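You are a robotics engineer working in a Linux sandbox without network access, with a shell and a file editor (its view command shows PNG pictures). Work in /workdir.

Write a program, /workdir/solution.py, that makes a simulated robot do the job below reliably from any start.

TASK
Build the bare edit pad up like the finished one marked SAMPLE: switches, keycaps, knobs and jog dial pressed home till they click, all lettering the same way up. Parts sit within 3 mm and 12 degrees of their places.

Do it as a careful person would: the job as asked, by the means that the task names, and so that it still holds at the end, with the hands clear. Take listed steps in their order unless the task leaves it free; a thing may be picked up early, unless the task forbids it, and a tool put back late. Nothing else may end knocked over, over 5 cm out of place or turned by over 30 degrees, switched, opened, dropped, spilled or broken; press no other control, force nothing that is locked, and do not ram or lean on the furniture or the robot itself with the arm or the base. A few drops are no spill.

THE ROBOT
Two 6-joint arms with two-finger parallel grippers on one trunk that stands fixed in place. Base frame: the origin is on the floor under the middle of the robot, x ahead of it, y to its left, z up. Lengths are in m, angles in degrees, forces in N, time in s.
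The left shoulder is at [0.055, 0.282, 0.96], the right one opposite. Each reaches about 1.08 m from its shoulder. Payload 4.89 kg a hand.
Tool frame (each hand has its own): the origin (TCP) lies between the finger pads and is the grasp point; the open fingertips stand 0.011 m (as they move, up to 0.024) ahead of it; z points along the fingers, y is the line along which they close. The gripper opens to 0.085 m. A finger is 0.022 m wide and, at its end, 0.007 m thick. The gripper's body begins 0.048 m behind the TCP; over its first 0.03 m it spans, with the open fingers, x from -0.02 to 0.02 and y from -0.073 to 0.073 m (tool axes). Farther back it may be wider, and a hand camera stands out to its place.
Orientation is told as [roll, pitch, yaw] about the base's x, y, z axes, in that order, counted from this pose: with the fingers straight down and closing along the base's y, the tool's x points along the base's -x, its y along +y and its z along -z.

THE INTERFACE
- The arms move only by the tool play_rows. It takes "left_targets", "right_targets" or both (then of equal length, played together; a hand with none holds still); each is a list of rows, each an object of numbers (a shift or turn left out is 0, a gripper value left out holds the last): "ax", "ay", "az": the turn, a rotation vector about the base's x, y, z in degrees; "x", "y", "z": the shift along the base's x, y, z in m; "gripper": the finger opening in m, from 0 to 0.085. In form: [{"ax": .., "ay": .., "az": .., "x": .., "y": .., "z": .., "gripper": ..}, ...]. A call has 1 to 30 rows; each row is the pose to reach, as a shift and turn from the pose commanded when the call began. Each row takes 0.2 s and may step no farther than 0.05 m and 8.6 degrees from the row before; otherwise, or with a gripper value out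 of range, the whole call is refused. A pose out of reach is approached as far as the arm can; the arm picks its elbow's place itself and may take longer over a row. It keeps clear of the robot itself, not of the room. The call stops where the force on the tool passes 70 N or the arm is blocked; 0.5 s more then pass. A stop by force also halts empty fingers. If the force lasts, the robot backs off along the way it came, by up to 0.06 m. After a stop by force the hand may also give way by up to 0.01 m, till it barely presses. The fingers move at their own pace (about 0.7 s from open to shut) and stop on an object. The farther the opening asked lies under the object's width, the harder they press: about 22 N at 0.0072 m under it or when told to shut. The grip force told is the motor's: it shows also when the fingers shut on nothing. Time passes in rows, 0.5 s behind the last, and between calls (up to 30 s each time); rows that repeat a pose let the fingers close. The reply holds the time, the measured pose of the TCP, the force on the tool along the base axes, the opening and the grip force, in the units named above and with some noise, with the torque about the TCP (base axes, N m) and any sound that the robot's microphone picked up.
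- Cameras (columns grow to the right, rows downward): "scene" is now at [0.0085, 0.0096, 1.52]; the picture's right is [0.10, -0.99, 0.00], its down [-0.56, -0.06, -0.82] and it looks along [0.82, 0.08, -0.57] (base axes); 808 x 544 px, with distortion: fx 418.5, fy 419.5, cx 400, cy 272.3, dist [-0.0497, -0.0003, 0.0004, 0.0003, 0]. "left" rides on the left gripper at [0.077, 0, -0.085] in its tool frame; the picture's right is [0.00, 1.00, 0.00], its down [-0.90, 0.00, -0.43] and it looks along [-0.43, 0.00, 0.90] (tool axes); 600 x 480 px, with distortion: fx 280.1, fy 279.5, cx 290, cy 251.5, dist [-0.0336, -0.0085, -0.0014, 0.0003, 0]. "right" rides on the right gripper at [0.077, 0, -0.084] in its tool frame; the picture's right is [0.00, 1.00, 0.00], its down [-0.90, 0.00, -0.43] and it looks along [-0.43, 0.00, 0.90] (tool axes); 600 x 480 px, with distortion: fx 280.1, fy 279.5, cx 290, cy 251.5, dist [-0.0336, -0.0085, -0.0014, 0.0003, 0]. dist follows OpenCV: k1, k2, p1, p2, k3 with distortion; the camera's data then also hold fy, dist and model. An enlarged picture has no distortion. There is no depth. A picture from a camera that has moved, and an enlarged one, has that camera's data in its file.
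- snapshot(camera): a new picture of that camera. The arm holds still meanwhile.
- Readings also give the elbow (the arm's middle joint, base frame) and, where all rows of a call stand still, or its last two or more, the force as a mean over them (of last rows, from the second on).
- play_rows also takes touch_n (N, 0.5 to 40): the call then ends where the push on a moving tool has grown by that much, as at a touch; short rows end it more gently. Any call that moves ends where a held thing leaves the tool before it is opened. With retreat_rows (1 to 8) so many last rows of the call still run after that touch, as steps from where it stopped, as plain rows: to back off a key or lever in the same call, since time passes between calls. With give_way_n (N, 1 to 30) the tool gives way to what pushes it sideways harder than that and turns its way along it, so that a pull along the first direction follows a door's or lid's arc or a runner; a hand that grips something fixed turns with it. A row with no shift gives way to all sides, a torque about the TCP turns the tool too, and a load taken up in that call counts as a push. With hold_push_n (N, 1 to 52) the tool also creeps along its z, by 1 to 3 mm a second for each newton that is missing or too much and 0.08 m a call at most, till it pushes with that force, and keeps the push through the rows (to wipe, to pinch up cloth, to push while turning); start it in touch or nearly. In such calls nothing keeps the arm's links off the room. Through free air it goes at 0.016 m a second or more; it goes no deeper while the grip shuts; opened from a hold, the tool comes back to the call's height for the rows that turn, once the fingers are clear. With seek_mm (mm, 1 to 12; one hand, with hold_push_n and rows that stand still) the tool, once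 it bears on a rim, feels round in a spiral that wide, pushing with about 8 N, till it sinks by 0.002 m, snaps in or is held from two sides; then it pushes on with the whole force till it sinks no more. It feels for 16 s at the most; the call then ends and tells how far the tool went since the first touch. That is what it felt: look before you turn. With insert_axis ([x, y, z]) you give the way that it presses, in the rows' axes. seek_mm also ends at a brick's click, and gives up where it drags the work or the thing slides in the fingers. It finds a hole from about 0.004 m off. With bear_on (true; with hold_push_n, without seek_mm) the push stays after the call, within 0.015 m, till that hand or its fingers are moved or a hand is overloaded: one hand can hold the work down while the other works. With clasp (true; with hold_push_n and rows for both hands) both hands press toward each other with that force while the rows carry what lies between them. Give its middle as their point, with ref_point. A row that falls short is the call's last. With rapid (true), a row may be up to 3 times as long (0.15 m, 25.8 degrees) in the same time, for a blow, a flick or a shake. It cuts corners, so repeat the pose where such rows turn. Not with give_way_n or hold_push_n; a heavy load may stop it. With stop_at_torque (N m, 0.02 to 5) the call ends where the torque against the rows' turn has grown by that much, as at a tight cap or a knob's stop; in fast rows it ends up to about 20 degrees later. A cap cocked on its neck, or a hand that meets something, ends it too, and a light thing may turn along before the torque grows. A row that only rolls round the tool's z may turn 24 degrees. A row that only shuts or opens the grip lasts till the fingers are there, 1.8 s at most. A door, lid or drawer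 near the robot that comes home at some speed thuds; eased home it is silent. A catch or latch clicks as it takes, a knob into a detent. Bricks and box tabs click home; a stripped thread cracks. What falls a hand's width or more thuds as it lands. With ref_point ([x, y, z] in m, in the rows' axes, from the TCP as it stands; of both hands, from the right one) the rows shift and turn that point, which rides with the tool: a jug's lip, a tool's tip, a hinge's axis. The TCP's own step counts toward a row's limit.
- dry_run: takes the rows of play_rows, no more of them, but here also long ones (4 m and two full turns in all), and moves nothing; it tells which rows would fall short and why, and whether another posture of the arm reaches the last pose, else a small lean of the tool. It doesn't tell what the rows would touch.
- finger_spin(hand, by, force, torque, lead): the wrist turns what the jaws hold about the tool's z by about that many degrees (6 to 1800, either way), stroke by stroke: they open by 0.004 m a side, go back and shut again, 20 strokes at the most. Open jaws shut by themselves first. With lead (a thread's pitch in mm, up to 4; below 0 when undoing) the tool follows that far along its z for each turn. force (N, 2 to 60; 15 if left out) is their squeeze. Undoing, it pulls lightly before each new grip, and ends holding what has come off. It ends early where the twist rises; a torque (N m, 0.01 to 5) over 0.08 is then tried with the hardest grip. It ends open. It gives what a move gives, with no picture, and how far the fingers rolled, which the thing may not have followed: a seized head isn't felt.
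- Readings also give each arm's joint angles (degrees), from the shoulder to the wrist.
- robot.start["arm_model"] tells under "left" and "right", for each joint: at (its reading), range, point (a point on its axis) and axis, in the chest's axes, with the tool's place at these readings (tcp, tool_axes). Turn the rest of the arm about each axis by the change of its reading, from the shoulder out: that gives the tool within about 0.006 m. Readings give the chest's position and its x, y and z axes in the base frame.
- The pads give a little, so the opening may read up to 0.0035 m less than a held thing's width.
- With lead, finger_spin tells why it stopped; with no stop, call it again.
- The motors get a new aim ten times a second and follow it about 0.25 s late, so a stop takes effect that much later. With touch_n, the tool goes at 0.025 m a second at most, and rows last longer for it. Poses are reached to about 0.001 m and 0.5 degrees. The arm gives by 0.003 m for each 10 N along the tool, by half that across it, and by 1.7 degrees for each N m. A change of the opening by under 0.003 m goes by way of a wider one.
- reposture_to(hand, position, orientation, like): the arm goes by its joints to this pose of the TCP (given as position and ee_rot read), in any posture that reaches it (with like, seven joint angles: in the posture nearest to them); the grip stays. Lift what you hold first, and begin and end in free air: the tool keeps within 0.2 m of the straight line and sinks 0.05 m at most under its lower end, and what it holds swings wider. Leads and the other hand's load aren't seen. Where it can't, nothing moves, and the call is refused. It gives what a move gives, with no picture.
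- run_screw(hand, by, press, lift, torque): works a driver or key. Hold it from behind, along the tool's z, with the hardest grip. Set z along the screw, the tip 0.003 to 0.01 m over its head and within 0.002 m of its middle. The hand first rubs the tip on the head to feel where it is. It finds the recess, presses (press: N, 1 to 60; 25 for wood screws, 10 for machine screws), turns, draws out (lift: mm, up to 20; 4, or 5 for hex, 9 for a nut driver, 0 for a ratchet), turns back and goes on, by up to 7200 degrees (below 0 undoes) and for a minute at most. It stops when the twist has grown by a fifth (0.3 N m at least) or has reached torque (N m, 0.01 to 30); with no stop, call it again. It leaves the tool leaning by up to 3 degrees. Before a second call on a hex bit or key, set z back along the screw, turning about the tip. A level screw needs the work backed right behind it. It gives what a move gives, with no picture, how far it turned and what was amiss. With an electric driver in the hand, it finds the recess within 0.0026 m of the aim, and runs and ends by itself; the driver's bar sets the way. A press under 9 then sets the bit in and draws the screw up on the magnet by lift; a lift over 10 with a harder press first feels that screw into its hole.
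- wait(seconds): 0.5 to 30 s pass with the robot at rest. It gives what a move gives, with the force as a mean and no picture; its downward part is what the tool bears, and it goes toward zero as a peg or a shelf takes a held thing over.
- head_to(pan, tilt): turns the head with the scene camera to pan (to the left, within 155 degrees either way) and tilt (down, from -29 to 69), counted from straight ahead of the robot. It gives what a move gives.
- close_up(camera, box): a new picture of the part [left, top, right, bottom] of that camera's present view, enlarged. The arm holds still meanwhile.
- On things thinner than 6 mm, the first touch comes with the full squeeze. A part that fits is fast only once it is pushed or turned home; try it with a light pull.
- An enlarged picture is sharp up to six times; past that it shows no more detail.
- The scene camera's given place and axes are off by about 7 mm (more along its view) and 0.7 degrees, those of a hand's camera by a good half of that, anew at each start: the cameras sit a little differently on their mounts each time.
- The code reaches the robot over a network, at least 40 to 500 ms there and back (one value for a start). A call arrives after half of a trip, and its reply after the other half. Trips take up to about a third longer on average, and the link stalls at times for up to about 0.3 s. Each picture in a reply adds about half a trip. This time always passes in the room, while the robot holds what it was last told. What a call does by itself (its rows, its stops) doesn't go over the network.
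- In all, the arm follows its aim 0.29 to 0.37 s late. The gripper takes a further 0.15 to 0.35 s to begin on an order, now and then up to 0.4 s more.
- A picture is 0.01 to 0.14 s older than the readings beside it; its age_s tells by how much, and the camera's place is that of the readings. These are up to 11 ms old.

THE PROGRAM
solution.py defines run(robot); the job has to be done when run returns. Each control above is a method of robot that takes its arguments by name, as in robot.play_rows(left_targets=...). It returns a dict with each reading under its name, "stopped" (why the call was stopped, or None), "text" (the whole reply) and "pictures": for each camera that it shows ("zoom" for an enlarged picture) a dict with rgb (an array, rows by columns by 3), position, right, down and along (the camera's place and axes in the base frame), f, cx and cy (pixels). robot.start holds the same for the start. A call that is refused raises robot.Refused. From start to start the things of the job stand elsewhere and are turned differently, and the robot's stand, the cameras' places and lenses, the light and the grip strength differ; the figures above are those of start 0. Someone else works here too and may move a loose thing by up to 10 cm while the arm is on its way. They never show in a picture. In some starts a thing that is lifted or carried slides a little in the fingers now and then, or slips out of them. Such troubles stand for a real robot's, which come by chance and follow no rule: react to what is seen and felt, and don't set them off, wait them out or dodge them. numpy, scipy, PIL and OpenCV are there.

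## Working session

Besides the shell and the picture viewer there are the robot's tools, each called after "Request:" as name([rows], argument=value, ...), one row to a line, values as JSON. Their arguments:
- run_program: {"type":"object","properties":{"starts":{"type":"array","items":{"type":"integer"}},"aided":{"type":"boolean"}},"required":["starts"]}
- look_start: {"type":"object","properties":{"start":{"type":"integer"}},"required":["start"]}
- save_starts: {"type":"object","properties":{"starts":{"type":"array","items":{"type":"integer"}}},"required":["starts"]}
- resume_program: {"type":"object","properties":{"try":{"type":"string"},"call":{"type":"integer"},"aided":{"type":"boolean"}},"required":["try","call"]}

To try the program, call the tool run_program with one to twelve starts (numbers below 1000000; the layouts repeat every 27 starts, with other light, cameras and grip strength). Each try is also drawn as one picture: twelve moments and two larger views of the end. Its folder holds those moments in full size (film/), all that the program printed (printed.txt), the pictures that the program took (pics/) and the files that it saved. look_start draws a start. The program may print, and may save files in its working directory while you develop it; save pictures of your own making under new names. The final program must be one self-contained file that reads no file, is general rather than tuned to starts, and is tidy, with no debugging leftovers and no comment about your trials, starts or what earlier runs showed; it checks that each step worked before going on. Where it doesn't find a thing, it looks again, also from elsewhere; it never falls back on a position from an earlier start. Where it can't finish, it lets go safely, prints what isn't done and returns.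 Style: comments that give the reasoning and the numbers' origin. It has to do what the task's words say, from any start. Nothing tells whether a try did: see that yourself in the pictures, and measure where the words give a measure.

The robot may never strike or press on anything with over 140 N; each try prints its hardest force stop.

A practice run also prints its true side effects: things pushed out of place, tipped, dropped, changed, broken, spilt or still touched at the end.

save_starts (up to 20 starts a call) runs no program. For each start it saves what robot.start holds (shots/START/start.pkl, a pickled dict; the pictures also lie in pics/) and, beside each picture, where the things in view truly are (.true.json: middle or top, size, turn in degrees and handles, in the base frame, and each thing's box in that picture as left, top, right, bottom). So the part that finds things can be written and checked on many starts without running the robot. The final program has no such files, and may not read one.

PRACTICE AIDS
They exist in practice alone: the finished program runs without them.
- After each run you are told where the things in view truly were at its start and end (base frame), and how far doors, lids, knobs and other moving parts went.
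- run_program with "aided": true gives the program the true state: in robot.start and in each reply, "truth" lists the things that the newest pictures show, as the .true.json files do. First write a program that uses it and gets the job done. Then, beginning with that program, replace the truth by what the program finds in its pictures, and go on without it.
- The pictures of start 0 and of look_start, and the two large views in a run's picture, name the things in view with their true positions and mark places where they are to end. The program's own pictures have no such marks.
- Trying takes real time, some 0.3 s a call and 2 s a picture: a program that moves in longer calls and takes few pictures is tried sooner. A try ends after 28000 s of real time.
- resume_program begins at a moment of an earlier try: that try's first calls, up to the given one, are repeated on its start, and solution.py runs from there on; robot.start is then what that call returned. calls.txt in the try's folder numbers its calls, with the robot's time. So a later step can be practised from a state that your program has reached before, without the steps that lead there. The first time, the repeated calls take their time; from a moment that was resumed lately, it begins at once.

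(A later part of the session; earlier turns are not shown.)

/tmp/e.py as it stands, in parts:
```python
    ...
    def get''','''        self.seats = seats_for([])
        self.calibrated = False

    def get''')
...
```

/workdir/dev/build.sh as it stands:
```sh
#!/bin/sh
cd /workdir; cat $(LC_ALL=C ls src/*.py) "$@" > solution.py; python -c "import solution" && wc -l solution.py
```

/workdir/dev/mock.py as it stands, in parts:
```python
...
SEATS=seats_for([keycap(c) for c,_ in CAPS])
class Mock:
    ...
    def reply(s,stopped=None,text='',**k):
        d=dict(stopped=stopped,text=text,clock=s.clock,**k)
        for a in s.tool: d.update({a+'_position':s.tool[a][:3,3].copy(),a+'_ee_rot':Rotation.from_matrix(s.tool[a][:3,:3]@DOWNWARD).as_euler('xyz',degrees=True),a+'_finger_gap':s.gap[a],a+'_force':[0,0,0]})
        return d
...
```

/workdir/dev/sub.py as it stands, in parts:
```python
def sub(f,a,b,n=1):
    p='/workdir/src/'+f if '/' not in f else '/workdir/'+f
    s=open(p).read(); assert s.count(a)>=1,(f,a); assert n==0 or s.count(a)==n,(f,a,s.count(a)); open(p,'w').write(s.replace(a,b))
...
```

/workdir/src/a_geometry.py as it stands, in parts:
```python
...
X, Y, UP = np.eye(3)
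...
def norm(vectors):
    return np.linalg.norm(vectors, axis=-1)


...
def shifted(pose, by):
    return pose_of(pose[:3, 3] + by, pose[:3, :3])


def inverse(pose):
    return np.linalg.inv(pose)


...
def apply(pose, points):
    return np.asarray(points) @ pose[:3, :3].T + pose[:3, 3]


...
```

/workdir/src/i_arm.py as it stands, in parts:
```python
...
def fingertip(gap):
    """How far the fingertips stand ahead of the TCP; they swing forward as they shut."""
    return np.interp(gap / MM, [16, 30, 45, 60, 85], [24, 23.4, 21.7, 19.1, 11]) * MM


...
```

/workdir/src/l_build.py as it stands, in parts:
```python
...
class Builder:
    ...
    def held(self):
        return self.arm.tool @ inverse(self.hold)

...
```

```bash
cd /workdir && cat dev/debug.py dev/load.py dev/sub.py; cat src/j_plan.py
```

```text
# ==== DEVELOPMENT HOOKS ====
import pickle, time, traceback
np.set_printoptions(suppress=True, precision=1, linewidth=250, legacy='1.25')
class _D: n = 0; clock = 0; views = []; bench = None; truth = None; f = None
def _log(*a):
    if _D.f is None: _D.f = open('log.txt', 'a')
    print('%4d %5.0f' % (_D.n, _D.clock), *a, file=_D.f, flush=True)
class _Proxy:
    def __init__(s, r): s.r = r; s.start = r.start; s.Refused = r.Refused
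    def __getattr__(s, name):
        def call(**kw):
            _D.n += 1
            reply = getattr(s.r, name)(**kw)
            _D.clock = reply.get('clock', _D.clock); _D.reply = reply
            heard = [l for l in reply['text'].splitlines() if 'heard' in l]
            if (reply['stopped'] and 'seek_mm' not in kw) or heard: _log('   !', name, (reply['stopped'] or '')[:70], heard)
            return reply
        return call
def _p(pose): return 'None' if pose is None else '%s yaw %.1f tilt %.1f' % (pose[:3, 3] / MM, heading(pose[:3, 0]), tilt_of(pose))
def _hook(owner, name, after):
    old = getattr(owner, name) if owner else globals()[name]
    def new(*a, **k):
        t = time.process_time(); r = old(*a, **k); _D.dt = time.process_time() - t
        after(r, *a, **k); return r
    setattr(owner, name, new) if owner else globals().__setitem__(name, new)
def _view(v, cam, picture):
    v.n = _D.n; arm = getattr(cam, 'arm', None); B = getattr(_D, 'builder', None)
    _D.views.append(dict(n=_D.n, name=cam.name, pose=v.pose.copy(), wood=v.wood, focal=v.focal, centre=v.centre, dist=v.dist, tool=arm and arm.tool, gap=arm and arm.gap,
        hold=B and B.hold, kind=B and B.kind and B.kind.name, pad=_D.bench and _D.bench.pad, done=_D.bench and [s.done for s in _D.bench.seats]))
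_hook(Camera, 'view_of', _view); _hook(HandCamera, 'view_of', _view)
_hook(Bench, '__init__', lambda r, s, *a: setattr(_D, 'bench', s))
_hook(Builder, '__init__', lambda r, s, *a: setattr(_D, 'builder', s))
_hook(None, 'solve_mount', lambda r, s, *a: _log('mount', len(s), r[0][:3, 3] / MM, turn_of(r[0][:3, :3]), _p(r[1]), 'miss %.2f' % (r[2] / MM)))
_hook(Bench, 'read_sample', lambda r, s: _log('sample', _p(s.sample), [x.kind.name[:3] for x in s.seats[8:16]]))
_hook(Bench, 'survey', lambda r, s: _log('survey'))
_old_identify = identify
def identify(views, wanted, kinds, place, *a):
    t = time.process_time(); r = _old_identify(views, wanted, kinds, place, *a); k = r[1]
    _log('  id', wanted.name, [v.n for v in views], place / MM, '->', k.name, 'q %.2f' % r[0], _p(r[2]), 'cpu %.1f' % (time.process_time() - t),
         *(['%.2f' % np.mean([lettering_match(v, k, spun(r[2], a)) for v in views]) for a in range(0, 360, 90)] if k.lettering is not None else []))
    return r
_hook(Bench, 'examine', lambda r, s, kind, place: r[1] is None and _log('  nothing', kind.name, place / MM))
def _grasp(r, options, relief, kind, pose, *a):
    if r[1]:
        t = pose @ r[1].hold
        _log('  grasp', kind.name, 'cost %.1f' % r[0], r[1].arm.side, 'seat' if r[1].spots is None else 'DESK', 'slant %.0f' % angle_between(t[:3, 2], -UP), 'lean %.0f' % angle_between(r[1].hold[:3, 2], -UP), 'stretch %.3f roll %.0f' % r[1].arm.posture(t), 'clash %.1f' % clash(relief, t, kind.width + OPENING), 'cpu %.1f' % _D.dt)
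_hook(None, 'cheapest_grasp', _grasp)
_old_settle = Arm.settle
def _settle(s, goal, *a, **k):
    e0 = (s.tool - goal)[:3, 3] / MM; n = _D.n; r = _old_settle(s, goal, *a, **k)
    _log('    settle', e0, '->', (s.tool - goal)[:3, 3] / MM, _D.n - n, 'rot', turn_of(s.tool[:3, :3] @ goal[:3, :3].T)); _D.goal = goal; return r
Arm.settle = _settle
_hook(Builder, 'pick', lambda r, s, kind, *a: _log('  picked', kind.name, 'gap %.1f' % (s.arm.gap / MM)))
_hook(Builder, 'press', lambda r, s, goal: _log('  press', s.kind.name, r, 'end', (s.arm.tool - goal)[:3, 3] / MM, (_D.reply['stopped'] or '')[28:75]))
_hook(Builder, 'push_home', lambda r, s, seat: _log('  push_home', seat.kind.name, r))
_hook(None, 'judged', lambda r, v, *a: setattr(_D, 'j', (r, v[0].n)))
_hook(Builder, 'is_home', lambda r, s, seat, **k: _log('  home', seat.kind.name, r, _D.j[1], 'q %.2f' % _D.j[0][0], _p(inverse(s.bench.pad @ pose_of(seat.foot)) @ _D.j[0][2])))
_old_follow = Bench.follow_pad
def _follow(s, view, *a, **k):
    old = s.pad; t = time.process_time(); r = _old_follow(s, view, *a, **k)
    _log('    pad', view.n, r, '%.2f' % agreement(view, pad_shape(s.seats), s.pad), 'moved', (s.pad - old)[:3, 3] / MM, '%.2f' % wrap(heading(s.pad[:3, 0]) - heading(old[:3, 0])), 'cpu %.1f' % (time.process_time() - t)); return r
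Bench.follow_pad = _follow
_old_hold = Builder.check_hold
def _held(s, view):
    old = s.hold
    try: _old_hold(s, view)
    finally: _log('    held', s.kind.name, view.n, *['%.2f' % agreement(view, s.kind.shape, s.arm.tool @ inverse(h)) for h in (old, s.hold)], (inverse(s.hold) - inverse(old))[:3, 3] / MM, 'gap %.1f' % (s.arm.gap / MM))
Builder.check_hold = _held
_hook(Builder, 'set_down', lambda r, s, *a: _log('  set down', r / MM))
_hook(Builder, 'fill', lambda r, s, seat, *a: _log('SEAT', s.bench.seats.index(seat), seat.kind.name, seat.done))
_hook(Mishap, '__init__', lambda r, s, *a: _log('MISHAP', *a))
def print(*a, **k):
    if 'file' in k or 'trying again' not in str(a[0]): __import__('builtins').print(*a, **k)
_run = run
def run(robot):
    t = time.time()
    try: _run(_Proxy(robot))
    except Exception: _log(traceback.format_exc()); print(traceback.format_exc()[-600:])
    b = _D.bench
    _log('END pad', _p(b.pad), 'real %.0f cpu %.0f' % (time.time() - t, time.process_time()))
    pickle.dump(dict(views=_D.views, letters=[(s.kind.name, s.kind.lettering) for s in b.seats[8:16]], sample=b.sample, desk=b.desk and b.desk.height), open('views.pkl', 'wb'))
import glob,pickle,time,sys,os
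for _f in sorted(glob.glob('/workdir/src/*.py')): exec(compile(open(_f).read(),_f,'exec'))
np.set_printoptions(suppress=True,precision=2,linewidth=200,legacy='1.25')
def draw(v,shape,pose,k=1.0,crop=None):
    im=cv2.resize(v.rgb,None,fx=k,fy=k,interpolation=cv2.INTER_CUBIC)
    if pose is not None:
        for u in edge_pixels(v,shape,pose)[1]: cv2.circle(im,tuple(((u+.5)*k-.5).round().clip(-9999,9999).astype(int)),1,(0,255,0),-1)
    if crop: im=cv2.getRectSubPix(im,crop,tuple(map(float,(v.project(apply(pose,shape.middle))*k).round())))
    return im
def sheet(ims,cols,name='a'):
    h=max(i.shape[0] for i in ims); w=max(i.shape[1] for i in ims); W=np.zeros((h*-(-len(ims)//cols),w*cols,3),np.uint8)
    for k,i in enumerate(ims): W[k//cols*h:k//cols*h+i.shape[0],k%cols*w:k%cols*w+i.shape[1]]=i
    cv2.imwrite(f'/workdir/pics/{name}.png',W[...,::-1])
def old_views(f):
    CAL=pickle.load(open('dev/cal.pkl','rb')); L=pickle.load(open(f,'rb')); pad=CAL[f,'pad']@pose_of(-X*.5*MM); V={}
    for side,tag in (('scene','sz'),('left','wide'),('right','wide')):
        vs=[View(l['pic'],CAL.get((f,side),np.eye(4))) for l in L if l['tag']==tag and l['side']==side]
        if side=='scene':
            p=find_sockets(vs[1])[0]; a=apply(p,SOCKETS.mean(0))-vs[1].eye; b=apply(pad,SOCKETS.mean(0))-vs[1].eye
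            for v in vs: v.pose[:3,:3]=turn(np.degrees(np.cross(unit(a),unit(b))))@v.pose[:3,:3]
        else:
            for v in vs: v.unhidden[295:,:200]=0; v.unhidden[295:,385:]=0; v.unhidden[430:]=0
        w=wood_shade(vs[side=='scene'],pad)
        for v in vs: v.wood=w
        V[side]=vs
    return V,pad,L
import re,functools
@functools.lru_cache(None)
def runinfo(run):
    d=pickle.load(open(glob.glob(f'/workdir/runs/{run}')[0]+'/views.pkl','rb')); d['by']={v['n']:v for v in d['views']}
    for v,f in zip(d['views'],sorted(glob.glob(f'/workdir/runs/{run}/pics/*.png'),key=lambda f:int(f.split('/')[-1].split('_')[0]))[3:]): v['file']=f
    return d
def getview(run,n):
    i=runinfo(run)['by'][n]; f=i['file']; P=i['pose']
    pic=dict(rgb=cv2.imread(f)[...,::-1],position=P[:3,3],right=P[:3,0],down=P[:3,1],along=P[:3,2],f=i['focal'][0],fy=i['focal'][1],cx=i['centre'][0],cy=i['centre'][1],dist=i['dist'])
    v=View(pic,np.eye(4),i['wood'],[] if i['tool'] is None else [apply(i['tool'],c) for c in hand_screens(i['gap'])]); v.i=i; v.n=n; return v
def kind_of(run,name):
    return {'switch':SWITCH,'knob':KNOB,'jog dial':DIAL}.get(name) or keycap(name.split()[0],dict(runinfo(run)['letters'])[name])
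def cases(pattern):
    for f in sorted(glob.glob(f'/workdir/runs/{pattern}/log.txt')):
        run=f.split('/')[-2]
        for m in re.finditer(r'locate (.*?) \[(\d+), (\d+)\] ([-\d.]+) \[(.*?)\]',open(f).read()):
            yield run,m[1],(int(m[2]),int(m[3])),float(m[4]),np.array(m[5].split(),float)*MM
def crop(v,p,w=.045,size=200,label=''):
    k=size/(w*v.scale_at(p)); u=v.project(p)
    im=cv2.warpAffine(v.rgb,np.array([[k,0,size/2-k*u[0]],[0,k,size/2-k*u[1]]]),(size,size),flags=cv2.INTER_AREA)
    cv2.putText(im,label,(2,12),0,.42,(0,255,255),1,cv2.LINE_AA); return im
def seats_at(run,v):
    seats=seats_for([kind_of(run,k) for k,_ in runinfo(run)['letters']])
    for s,d in zip(seats,v.i['done']): s.done=d
    return seats
def logtext(run): return open(glob.glob(f'/workdir/runs/{run}/log.txt')[0]).read()
def places(pattern):
    for f in sorted(glob.glob(f'/workdir/runs/{pattern}/log.txt')):
        run=f.split('/')[-2]
        for m in re.finditer(r'PLACE (.*?) \[(\d+), (\d+)\] \[(.*?)\]',open(f).read()):
            yield run,m[1],(int(m[2]),int(m[3])),np.array(m[4].split(),float)*MM
def all_kinds(run): return [SWITCH]+[kind_of(run,k) for k,_ in runinfo(run)['letters']]+[KNOB,DIAL]
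def pmap(f,items):
    import multiprocessing as mp
    cv2.setNumThreads(0)
    with mp.Pool(2) as p: return p.map(f,list(items),1)
def sub(f,a,b,n=1):
    p='/workdir/src/'+f if '/' not in f else '/workdir/'+f
    s=open(p).read(); assert s.count(a)>=1,(f,a); assert n==0 or s.count(a)==n,(f,a,s.count(a)); open(p,'w').write(s.replace(a,b))
def between(f,a,b,new):
    p='/workdir/src/'+f if '/' not in f else '/workdir/'+f
    s=open(p).read(); i=s.index(a); j=s.index(b,i+1) if b else len(s); open(p,'w').write(s[:i]+new+s[j:])
# ----------------------------------------------------------------------------
# Choosing grasps, and places to look from. Costs have no unit; as a yardstick,
# setting a part down to grasp it anew costs DETOUR.
# ----------------------------------------------------------------------------

DETOUR = 3.0
HOVER = 35 * MM       # from here the camera sees past the fingers what lies under them
OPENING = 7 * MM      # the fingers open by this much more than the part is wide
TIP_CLEARANCE = 1.5 * MM


def clash(relief, poses, gap, margin=0.0):
    """A cost for how far the hand would reach into things at each pose. It is soft,
    because the relief is only a limit to what may be there."""
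    fingers, rest = (points @ np.swapaxes(poses[..., :3, :3], -1, -2) + poses[..., None, :3, 3]
                     for points in hand_points(gap))
    bulk = ramp(relief.depths(rest, widened=True) + margin, -8 * MM, 25 * MM)
    return (100 * ramp(relief.depths(fingers) + margin, 0, 5 * MM).mean(-1)
            + 6 * bulk.max(-1) + 40 * bulk.mean(-1))


def working_cost(arm, relief, poses, kind):
    """The cost of coming straight down to each pose to grip or let go of a part."""
    cost = arm.effort(poses) + arm.effort(pose_of(UP * (HOVER + kind.stroke)) @ poses)
    possible = np.isfinite(cost)
    cost[possible] += clash(relief, poses[possible], kind.width + OPENING)
    return cost


def finger_hold(kind, lean, clearances, play):
    """The tool's pose in the part's frame when it leans about the line along which
    it closes, and a cost for a poor hold. The fingers cover as much of the flank as
    they can, yet keep each (tilt of the part, clearance over the ground). They may
    sit off the middle by `play`."""
    axes = turn(Y * lean) @ DOWNWARD
    across, _, ahead = axes.T
    half, foot, top = kind.flank
    flank = lattice(np.linspace(-half, half, 13), [0], np.linspace(foot, top, 9)) * MM
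    holds = []
    for shift in np.linspace(-play, play, 9):
        tip = flank.mean(0) + shift * across
        spares = [(tip @ up - FINGER_HALF_WIDTH * abs(across @ up)
                   - (kind.shape.corners @ up).min() - clearance) / -(ahead @ up)
                  for up, clearance in ((turn(Y * tilt)[2], c) for tilt, c in clearances)]
        tip = tip + min(*spares, 12 * MM) * ahead
        inside = np.minimum((tip - flank) @ ahead, FINGER_HALF_WIDTH - abs((flank - tip) @ across))
        holds.append((ramp(inside, 0, 1 * MM).mean() - 5 * abs(shift), tip))
    cover, tip = best_of(holds)
    return pose_of(tip - fingertip(kind.width) * ahead, axes), 20 * max(0.55 - cover, 0)


@dataclass
class Grasp:
    arm: Arm
    hold: np.ndarray             # the tool's pose in the part's frame
    spots: np.ndarray = None     # poses on the desk for the part; None if it goes to its seat
    outlook: np.ndarray = None   # the cost still to come from each of them


def seat_poses(pad, seat):
    return np.array([pad @ pose_of(seat.foot, turn(UP * angle))
                     for angle in range(0, 360, seat.kind.symmetry)])


def best_target(arm, relief, kind, hold, targets, outlook, start):
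    """The cheapest of several poses for a held part; gives (cost, pose). Rolling
    the wrist from the tool's pose `start` only breaks ties."""
    poses = targets @ hold
    costs = working_cost(arm, relief, poses, kind) + outlook + arm.rolling(poses, start) / 500
    return costs.min(), targets[costs.argmin()]


def seating_grasps(arms, relief, pad, seat):
    """(cost, grasp) for each way to hold a part that can press it home."""
    kind, targets, found = seat.kind, seat_poses(pad, seat), []
    # A switch sinks into the pad, and the fingers must stay above that.
    clearance = max(TIP_CLEARANCE, 0.8 * MM - kind.home)
    for lean in range(-36, 37, 3):
        hold, weakness = finger_hold(kind, lean, [(0, clearance)], 2 * MM)
        holds = np.array([pose_of(axes=turn(UP * angle)) @ hold
                          for angle in range(0, 360, kind.grip_step)])
        for arm in arms:
            costs = working_cost(arm, relief, targets[0] @ holds, kind)
            if kind.symmetry == kind.grip_step:
                costs[:] = costs.min()
            found += [(cost + weakness + (lean / kind.easy_lean) ** 2, Grasp(arm, each))
                      for cost, each in zip(costs, holds) if np.isfinite(cost)]
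    return sorted(found, key=lambda pair: pair[0])


def shifting_grasps(arms, relief, kind, pose, spots, seating):
    """(cost, grasp) for each way to set a part down where it can be grasped better.
    A tipped part is turned about the line between the fingers: upright, nearly so
    (it then settles on its foot), or from upside down onto its side."""
    upright = np.array([pose_of(spot, turn(UP * yaw))
                        for spot in spots for yaw in range(0, 360, 30)])
    outlook = np.min([cost + working_cost(grasp.arm, relief, upright @ grasp.hold, kind)
                      for cost, grasp in seating[:24]], axis=0)
    outlook += 2 * norm(upright[:, :3, 3] - pose[:3, 3])
    found = []
    for angle in range(0, 360, max(kind.grip_step, 30)):
        frame = pose_of(axes=turn(UP * angle))
        up = (pose @ frame)[2, :3]
        tilt = np.degrees(np.arctan2(-up[0], up[2]))
        askew = (up[1] / 0.15) ** 2  # the fingers should close along a level line
        endings = [(0, 0), (kind.settling / 2, 0.7), (kind.settling, 2), (100, 8)]
        for (left, penalty), slant in itertools.product(endings, range(-60, 61, 5)):
            left, lean = np.copysign(left, tilt), slant - tilt
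            if abs(lean + left) > 60 or abs(up[1]) > 0.7 or (left and abs(left) > abs(tilt) - 20):
                continue
            # The fingers may end a little under the part, which then has that far to fall.
            hold, weakness = finger_hold(kind, lean, [(tilt, TIP_CLEARANCE), (left, -2 * MM)], 8 * MM)
            lying = kind.shape.resting(turn(frame[:3, 1] * left))
            fingers = apply(lying @ frame @ hold, hand_points(kind.width)[0])
            fall = max(TIP_CLEARANCE - fingers[:, 2].min(), 0)
            cost = (DETOUR + penalty + weakness + askew + fall / (4 * MM)
                    + (slant ** 2 + (lean + left) ** 2) / 40 ** 2)
            found += [(cost, Grasp(arm, frame @ hold, upright @ shifted(lying, UP * fall), outlook))
                      for arm in arms]
    return found


def cheapest_grasp(options, relief, kind, pose):
    """Adds to each option the cost of gripping the part where it lies and of the
    way on; gives the best (cost, grasp)."""
    best = np.inf, None
    for cost, grasp in sorted(options, key=lambda pair: pair[0]):
        if cost >= best[0]:
            break
        arm, start = grasp.arm, pose @ grasp.hold
        cost += working_cost(arm, relief, start[None], kind)[0]
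        cost += norm((start - arm.aim)[:3, 3]) + abs(arm.posture(start)[1]) / 1000
        if cost < best[0] and grasp.spots is not None:
            cost += best_target(arm, relief, kind, grasp.hold, grasp.spots, grasp.outlook, start)[0]
        if cost < best[0]:
            best = cost, grasp
    return best


def poses_of(places, axes):
    poses = np.tile(np.eye(4), (len(axes), 1, 1))
    poses[:, :3, :3], poses[:, :3, 3] = axes, places
    return poses


def pressing_pose(arm, relief, point):
    """The best pose for the shut fingertips to bear on a point; gives (cost, pose).
    Where the hand has to lean, they bear with their lower edge."""
    yaws, leans = lattice(range(0, 360, 15), range(-30, 31, 5)).T
    axes = turn(np.outer(yaws, UP)) @ turn(np.outer(leans, Y)) @ DOWNWARD
    edge = -np.sign(leans)[:, None] * (FINGER_HALF_WIDTH - 1 * MM)
    poses = poses_of(point - edge * axes[..., 0] - fingertip(0) * axes[..., 2], axes)
    costs = (arm.effort(poses) + arm.effort(pose_of(UP * HOVER) @ poses) + (leans / 10) ** 2
             + clash(relief, poses, 0, margin=-1 * MM) + arm.rolling(poses, arm.aim) / 300)
    return costs.min(), poses[costs.argmin()]


def viewpoint(arm, relief, point, distance, other_eyes=(), wish=None):
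    """A pose from which the hand's camera sees a point well above the fingers, from
    another side than `other_eyes`; gives (cost, pose). `wish` is a yaw and lean to
    keep near; without it the view is as steep, and the turn as small, as may be."""
    outward = unit((point - arm.base) * [1, 1, 0])
    camera = arm.camera.mount[:3, 3]
    sight = unit(np.array([-0.28, 0, 1]))  # in the tool's frame; the fingers begin at -0.55
    yaws, leans, swings, farther = lattice(range(-150, 151, 25), range(-10, 51, 10),
                                           (-15, 0, 15), (1, 1.2, 1.45, 1.8)).T
    axes = (turn(np.outer(leans, np.cross(outward, UP)) + np.outer(swings, outward))
            @ turn(np.outer(yaws + heading(outward), UP)) @ DOWNWARD)
    rays = axes @ sight
    poses = poses_of(point - rays * (distance * farther)[:, None] - axes @ camera, axes)
    costs = arm.effort(poses) + clash(relief, poses, 0.06, margin=20 * MM) + 3 * (farther - 1)
    on_ray = point - rays[:, None] * np.arange(0.04, 0.16, 0.01)[:, None]
    costs += 3 * (relief.depths(on_ray) > 0).any(1)
    if wish:
        costs += ((yaws - wish[0]) / 40) ** 2 + ((leans - wish[1]) / 20) ** 2 + (swings / 20) ** 2
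    else:
        costs += (6 * (1 + rays[:, 2]) + arm.rolling(poses, arm.aim) / 150
                  + (leans ** 2 + swings ** 2) / 50 ** 2)
    for eye in other_eyes:
        costs += 4 * ramp(norm(rays - unit(point - eye)), 0.45, 0.1)
    return costs.min(), poses[costs.argmin()]
```

```bash
cd /workdir && cat dev/mock.py
```

```text
"""Kinematic stand-in for the robot, to catch logic errors offline."""
import sys,os,pickle,json,glob,time
os.chdir('/workdir'); exec(compile(open('solution.py').read(),'solution.py','exec'))
RGB=dict(red=(175,25,22),orange=(215,100,18),yellow=(190,145,20),green=(50,115,50),blue=(45,80,140),purple=(110,55,125),white=(215,190,160),black=(28,26,25),grey=(125,115,105),pad=(72,72,72),wood=(178,132,78),tray=(85,52,35))
def faces_of(h):
    H=ConvexHull(h); out=[]
    for e in np.unique(H.equations.round(5),axis=0):
        p=h[abs(h@e[:3]+e[3])<2e-5]; c=p.mean(0); a=unit(p[0]-c); b=np.cross(e[:3],a)
        out.append((e[:3],p[np.argsort(np.arctan2((p-c)@b,(p-c)@a))]))
    return out
class Thing:
    def __init__(s,name,shape,cols,pose,kind=None,word=None):
        s.name,s.shape,s.pose,s.kind,s.word=name,shape,pose,kind,word; s.bodies=[(faces_of(h),RGB[c],h.mean(0)) for h,c in zip(shape.hulls,cols)]; s.on=None; s.cols=cols
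CAPS=list(zip('blue orange purple white red green black yellow'.split(),'UNDO MARK SOLO SAVE REC PLAY STOP LOOP'.split()))
def part(i,pose):
    if i<8: return Thing('switch',SWITCH.shape,['black','white','red'],pose,SWITCH)
    if i<16: k=keycap(CAPS[i-8][0]); return Thing(k.name,k.shape,[CAPS[i-8][0]],pose,k,CAPS[i-8][1])
    return Thing('knob',KNOB.shape,['black'],pose,KNOB) if i<18 else Thing('dial',DIAL.shape,['grey'],pose,DIAL)
SEATS=seats_for([keycap(c) for c,_ in CAPS])
class Mock:
    class Refused(Exception): pass
    def __init__(s,seed,trouble):
        s.rng=r=np.random.default_rng(seed); s.trouble=trouble; st=pickle.load(open('shots/0/start.pkl','rb')); s.start=st; s.clock=0
        s.tool={k:pose_of(st[k+'_position'],DOWNWARD) for k in('left','right')}; s.gap=dict(left=.085,right=.085); s.held={}
        s.lens={k:View(st['pictures'][k]) for k in('left','right','scene')}; s.mount={k:inverse(s.tool[k])@s.lens[k].given for k in s.tool}
        s.err={k:pose_of(r.normal(0,.003,3),turn(r.normal(0,.3,3))) for k in s.lens}; s.headpose=s.lens['scene'].given
        P=np.array([r.uniform(.795,.895),r.uniform(0,.2),.78]); s.edge=P[0]-.16
        s.pad=Thing('pad',BARE,['pad']+['grey']*6,pose_of(P+UP*PAD_HEIGHT,turn(UP*(-90 if seed%5 else r.uniform(-180,180)))))
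        S=pose_of(P+[r.uniform(-.04,.07),r.uniform(-.29,-.225),.069],turn(UP*(-90+r.uniform(-8,8)))@turn(X*62))
        box=lambda c,hx,hy,h,at:Thing(c,body('grey',[(hy,0),(hy,h)],longer=hx-hy),[c],pose_of(P+at))
        s.things=[s.pad,Thing('sample',CASE,['pad'],S),box('tray',36,75,12,[-.05,.2,0]),box('yellow',40,60,35,[.21,.2,0]),box('pad',90,75,50,[.25,.38,0]),box('black',90,90,60,[.08,-.58,0])]
        fixed=list(s.things); s.things+=[part(i,S@pose_of(x.foot)) for i,x in enumerate(SEATS)]; s.parts=[]
        for i in range(19):
            t=part(i,np.eye(4))
            while True:
                p=P+[r.uniform(-.14,.12),r.uniform(-.44,.05) if 8<=i<16 else r.uniform(-.1,.42),0]
                if all(norm(p-o.pose[:3,3])>.016+(t.kind.width+o.kind.width)/2 for o in s.parts) and not (p[1]<P[1]-.1 and p[0]>S[0,3]-.06) and not any((top_of(o.shape.planes[0],o.pose,p+grid(.02+t.kind.width/2,.005))>0).any() for o in fixed): break
            t.pose=shifted(t.shape.resting(turn(UP*r.uniform(0,360))@turn(Y*(r.choice(t.kind.tipped) if r.random()<trouble else 0))),p); s.parts.append(t)
        s.things+=s.parts; s.kin={k:Arm(s,k) for k in s.tool}
    def reply(s,stopped=None,text='',**k):
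        d=dict(stopped=stopped,text=text,clock=s.clock,**k)
        for a in s.tool: d.update({a+'_position':s.tool[a][:3,3].copy(),a+'_ee_rot':Rotation.from_matrix(s.tool[a][:3,:3]@DOWNWARD).as_euler('xyz',degrees=True),a+'_finger_gap':s.gap[a],a+'_force':[0,0,0]})
        return d
    def wait(s,seconds): s.clock+=seconds; return s.reply()
    def head_to(s,pan,tilt): s.headpose=pose_of([.0085,.0096,1.52],turn(UP*pan)@turn(Y*tilt)@np.array([[0,0,1],[-1,0,0],[0,-1,0.]])); return s.reply()
    def snapshot(s,camera): return dict(stopped=None,text='',pictures={camera:s.render(camera,[0,0,*s.lens[camera].size])})
    def close_up(s,camera,box): return dict(stopped=None,text='',pictures=dict(zoom=s.render(camera,box)))
    def render(s,cam,box):
        L=s.lens[cam]; k=L.size[0]/(box[2]-box[0]); G=s.headpose if cam=='scene' else s.tool[cam]@s.mount[cam]
        im=np.full(L.rgb.shape,25,np.uint8); pic=dict(rgb=im[:8,:8],position=G[:3,3],right=G[:3,0],down=G[:3,1],along=G[:3,2],f=L.focal[0]*k,cx=(L.centre[0]-box[0])*k,cy=(L.centre[1]-box[1])*k)
        v=View(pic,s.err[cam]); im=cv2.resize(im,None,fx=3,fy=3)
        def poly(p,c):
            if ((p-v.eye)@v.pose[:3,2]).min()>.01: cv2.fillConvexPoly(im,((v.project(p)*3+1)*16).round().astype(np.int32),tuple(map(float,c)),cv2.LINE_8,4)
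        sq=np.array([[-1,-1,0],[1,-1,0],[1,1,0],[-1,1,0.]])
        for c in lattice(s.edge+.05+np.arange(6)*.1,np.arange(-8,10)*.1,[.78]): poly(c+sq*.0502,RGB['wood'])
        for t in sorted(s.things,key=lambda t:(t.kind is not None,t.word is not None and (t.on is not None or t not in s.parts),-norm(apply(t.pose,t.shape.middle)-v.eye))):
            e=apply(inverse(t.pose),v.eye); order=range(len(t.bodies))
            for j in order if e[2]>.005 else order[::-1]:
                for n,p in t.bodies[j][0]:
                    if n@(e-p[0])>0: poly(apply(t.pose,p),np.array(t.bodies[j][1])*(.75+.28*(t.pose[:3,:3]@n)@[-.3,.3,.9]))
                if t.name=='switch' and j==1 and e[2]>.0116: poly(apply(t.pose,sq*.0035+UP*.0116),RGB['red'])
                if t.name=='pad' and j==0:
                    for c in SOCKETS: poly(apply(t.pose,c+sq*.0082),(170,160,150)); poly(apply(t.pose,c+sq*.0075),(12,12,12))
            if t.word and e[2]>.012 and (t.pose[:3,3]-v.eye)@v.pose[:3,2]>.03:
                w=cv2.getTextSize(t.word,0,2,6)[0][0]; T=np.zeros((56,w),np.uint8); cv2.putText(T,t.word,(0,49),0,2,255,7)
                H=cv2.getPerspectiveTransform(np.float32([[0,56],[w,56],[w,0],[0,0]]),np.float32(v.project(apply(t.pose,sq*[.006,.0021,0]+UP*.0113))*3+1))
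                im[cv2.warpPerspective(T,H,im.shape[1::-1],flags=cv2.INTER_NEAREST)>127]=(30,30,30) if t.cols[0] in('orange','yellow','white') else RGB['white']
        im=cv2.GaussianBlur(cv2.resize(im,tuple(L.size),interpolation=cv2.INTER_AREA),(0,0),.8)
        pic['rgb']=np.uint8((im+s.rng.normal(0,1.5,im.shape)).clip(0,255)); return pic
    def land(s,t,tilt=None):
        R=t.pose[:3,:3]; now=tilt_of(t.pose); tilt=min((0,*t.kind.tipped),key=lambda a:abs(a-now)) if tilt is None else tilt
        ax=unit(np.cross(UP,R[:,2])) if 3<now<177 else R[:,1]; c=apply(t.pose,t.shape.middle); c[2]=.78
        R=turn(ax*tilt)@turn(-unit(np.cross(UP,R[:,2]))*now)@R
        t.pose=shifted(t.shape.resting(R),c+UP*max(top_of(o.shape.planes[0],o.pose,c) for o in s.things[:3:2]))
    def play_rows(s,left_targets=None,right_targets=None,**kw):
        a='left' if left_targets else 'right'; rows=left_targets or right_targets; T0=s.tool[a]; text=''; assert len(rows)<=30; s.clock+=.7
        if len(rows)>8 and s.rng.random()<s.trouble/3:
            t=s.pad if s.rng.random()<.3 else s.rng.choice(s.parts)
            if t.on is None and a not in s.held:
                t.pose=shifted(spun(t.pose,s.rng.uniform(-15,15)),s.rng.uniform(-.025,.025,3)*[1,1,0]); _log('MOCK moved',t.name)
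                for o in s.parts:
                    if o.on is not None: o.pose=s.pad.pose@o.on
        for r in rows:
            T=pose_of(T0[:3,3]+[r.get(k,0) for k in 'xyz'],turn([r.get('a'+k,0) for k in 'xyz'])@T0[:3,:3]); s.clock+=.2
            if norm((T-s.tool[a])[:3,3])>.05 or norm(turn_of(T[:3,:3]@s.tool[a][:3,:3].T))>8.6: raise s.Refused('step')
            st,ro=s.kin[a].posture(T)
            if st>.817 or abs(ro)>175: return s.reply('short %.3f %.0f'%(st,ro))
            s.tool[a]=T
            pts=apply(T,np.vstack(hand_points(s.gap[a])))
            if pts[:,2].min()<.779: _log('MOCK hits desk')
            for o in s.things:
                if norm(o.pose[:3,3]-T[:3,3])<.25 and o is not s.held.get(a,[0])[0] and kw.get('touch_n',0)<10:
                    q=apply(inverse(o.pose),pts); d=min((q@p[:,:3].T+p[:,3]).max(1).min() for p in o.shape.planes)
                    if d<-.0005: _log('MOCK hits',o.name,'%.1f'%(d/MM))
            if a in s.held:
                t,G=s.held[a]; t.pose=T@G
                if kw.get('touch_n',0)>=10:
                    for x in SEATS:
                        q=inverse(s.pad.pose)@t.pose
                        if x.kind.name==t.kind.name and norm((q[:3,3]-x.foot)[:2])<.001 and q[2,3]<x.foot[2]:
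                            q[:3,3]=x.foot; t.on=q; t.pose=s.pad.pose@q; s.tool[a]=t.pose@inverse(G); return s.reply('touch','heard: snap')
                if not kw and t.on is None and t.pose[2,3]>.8 and s.rng.random()<s.trouble/40:
                    del s.held[a]; s.gap[a]=0; s.land(t,s.rng.choice([0,*t.kind.tipped])); _log('MOCK drop',t.name,_p(t.pose)); return s.reply('left the tool')
            if 'gripper' in r:
                g=r['gripper']
                if a in s.held:
                    if g>s.gap[a]:
                        t=s.held.pop(a)[0]; s.gap[a]=g
                        if t.on is None: s.land(t)
                else:
                    for t in s.parts:
                        c=apply(inverse(T)@t.pose,t.shape.middle)
                        if t.on is None and g<t.kind.width<s.gap[a] and abs(c[0])<.013 and abs(c[1])<.004 and 0<c[2]<.028: s.held[a]=(t,inverse(T)@t.pose); g=t.kind.width
                    s.gap[a]=g
        return s.reply(None,text)
if __name__=='__main__':
    seed=int(sys.argv[1]); m=Mock(seed,float(sys.argv[2])); d=f'/tmp/mock{seed}'; os.makedirs(d,exist_ok=True); os.chdir(d); open('log.txt','w')
    run(m); print('mock',seed,'seated',sum(t.on is not None for t in m.parts),'cap yaws',[round(heading(t.on[:3,0])) for t in m.parts[8:16] if t.on is not None],'clock',round(m.clock))
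```

```bash
cd /workdir && export OMP_NUM_THREADS=1 && python - <<'E'
exec(open('dev/sub.py').read())
sub('dev/mock.py',"""        for r in rows:
            T=pose_of""","""        if 'seek_mm' in kw:
            if a not in s.held: return s.reply('seek')
            t,G=s.held[a]
            for x in SEATS:
                q=inverse(s.pad.pose)@t.pose
                if x.kind.name==t.kind.name and norm((q[:3,3]-x.foot)[:2])<.003:
                    q[:3,3]=x.foot; t.on=q; t.pose=s.pad.pose@q; s.tool[a]=t.pose@inverse(G); return s.reply('seek','heard: snap' if s.rng.random()<.9 else '')
            return s.reply('seek')
        for r in rows:
            T=pose_of""")
sub('dev/mock.py',"""            if a in s.held:
                t,G=s.held[a]; t.pose=T@G
""","""            if a not in s.held and kw.get('touch_n',0)>=10:
                tip=apply(T,UP*fingertip(0))
                for o in s.parts:
                    top=apply(o.pose,2*o.shape.middle)
                    if norm((tip-top)[:2])<.012 and pts[:,2].min()<top[2]: s.tool[a]=shifted(T,UP*(top[2]-pts[:,2].min())); return s.reply('touch')
            if a in s.held:
                t,G=s.held[a]; t.pose=T@G
""")
E
dev/build.sh dev/debug.py
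(timeout 550 python dev/mock.py 1 0.0 > /tmp/m1.txt 2>&1 &  timeout 550 python dev/mock.py 2 0.15 > /tmp/m2.txt 2>&1; wait); cat /tmp/m1.txt /tmp/m2.txt; tail -n 15 /tmp/mock1/log.txt; grep -E "MISHAP|MOCK|SEAT" /tmp/mock2/log.txt | uniq | head -60
```

```text
2005 solution.py
The pad is built up.
mock 1 seated 19 cap yaws [0, 0, 0, 0, 0, 0, 0, 0] clock 572
The pad is built up.
mock 2 seated 19 cap yaws [0, 0, 0, 0, 0, 0, 0, 0] clock 886
 643   550   home jog dial True 643 q 0.81 [0.  0.1 0. ] yaw -1.7 tilt 0.0
 643   550 SEAT 18 jog dial True
 646   551     pad 646 True 0.83 moved [0.  0.1 0. ] 0.05 cpu 0.2
 649   553   home blue keycap True 649 q 1.01 [0.1 0.  0. ] yaw -0.1 tilt 0.0
 652   554   home orange keycap True 652 q 0.98 [0.1 0.  0. ] yaw -0.0 tilt 0.0
 655   556   home purple keycap True 655 q 1.00 [0.1 0.  0. ] yaw -0.0 tilt 0.0
 658   557   home white keycap True 658 q 0.92 [ 0.1 -0.   0. ] yaw -0.2 tilt 0.0
 661   559   home red keycap True 661 q 0.99 [0.1 0.1 0. ] yaw 0.0 tilt 0.0
 664   560   home green keycap True 664 q 1.00 [0.1 0.  0. ] yaw -0.1 tilt 0.0
 667   562   home black keycap True 667 q 0.98 [0.1 0.  0. ] yaw -0.1 tilt 0.0
 670   563   home yellow keycap True 670 q 0.99 [ 0.1 -0.   0. ] yaw -0.1 tilt 0.0
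 673   565   home knob True 673 q 0.83 [0.1 0.  0. ] yaw -0.1 tilt 0.0
 676   566   home knob True 676 q 0.80 [0.2 0.1 0. ] yaw -1.9 tilt 0.0
 679   568   home jog dial True 679 q 0.83 [0.1 0.  0. ] yaw -2.2 tilt 0.0
 681   572 END pad [815.3  52.6 804.4] yaw -90.0 tilt 0.0 real 104 cpu 104
  69    65 MOCK drop switch [722.5 -35.4 787.8] yaw -166.6 tilt 90.0
  69    66 MISHAP it slipped as it was lifted
 118   112 SEAT 0 switch True
 127   119 MOCK moved knob
 152   140 SEAT 1 switch True
 183   165 SEAT 2 switch True
 214   192 SEAT 3 switch True
 245   214 SEAT 4 switch True
 254   220 MOCK moved purple keycap
 272   236 SEAT 5 switch True
 329   286 SEAT 6 switch True
 378   331 SEAT 7 switch True
 426   380 SEAT 8 blue keycap True
 461   413 MOCK drop orange keycap [739.2  -7.4 789. ] yaw -150.0 tilt 92.0
 461   414 MISHAP the arm didn't arrive: left the tool
 504   457 MOCK drop orange keycap [813.8  47.8 813.1] yaw 130.0 tilt 92.0
 504   460 MISHAP the arm didn't arrive: left the tool
 525   478 MOCK hits switch -1.1
 557   509 SEAT 9 orange keycap True
 584   535 SEAT 10 purple keycap True
 632   586 SEAT 11 white keycap True
 646   599 MOCK hits red keycap -2.4
 646   599 MOCK hits green keycap -1.3
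 647   600 MOCK hits red keycap -2.4
 647   600 MOCK hits green keycap -1.3
 647   600 MOCK hits red keycap -2.3
 669   627 MOCK hits desk
 670   628 MOCK hits desk
 699   659 SEAT 12 red keycap True
 745   698 SEAT 13 green keycap True
 755   708 MOCK moved pad
 802   752 SEAT 14 black keycap True
 829   774 SEAT 15 yellow keycap True
 857   804 SEAT 16 knob True
 858   804 MOCK moved pad
 895   837 SEAT 17 knob True
 922   861 SEAT 18 jog dial True
```

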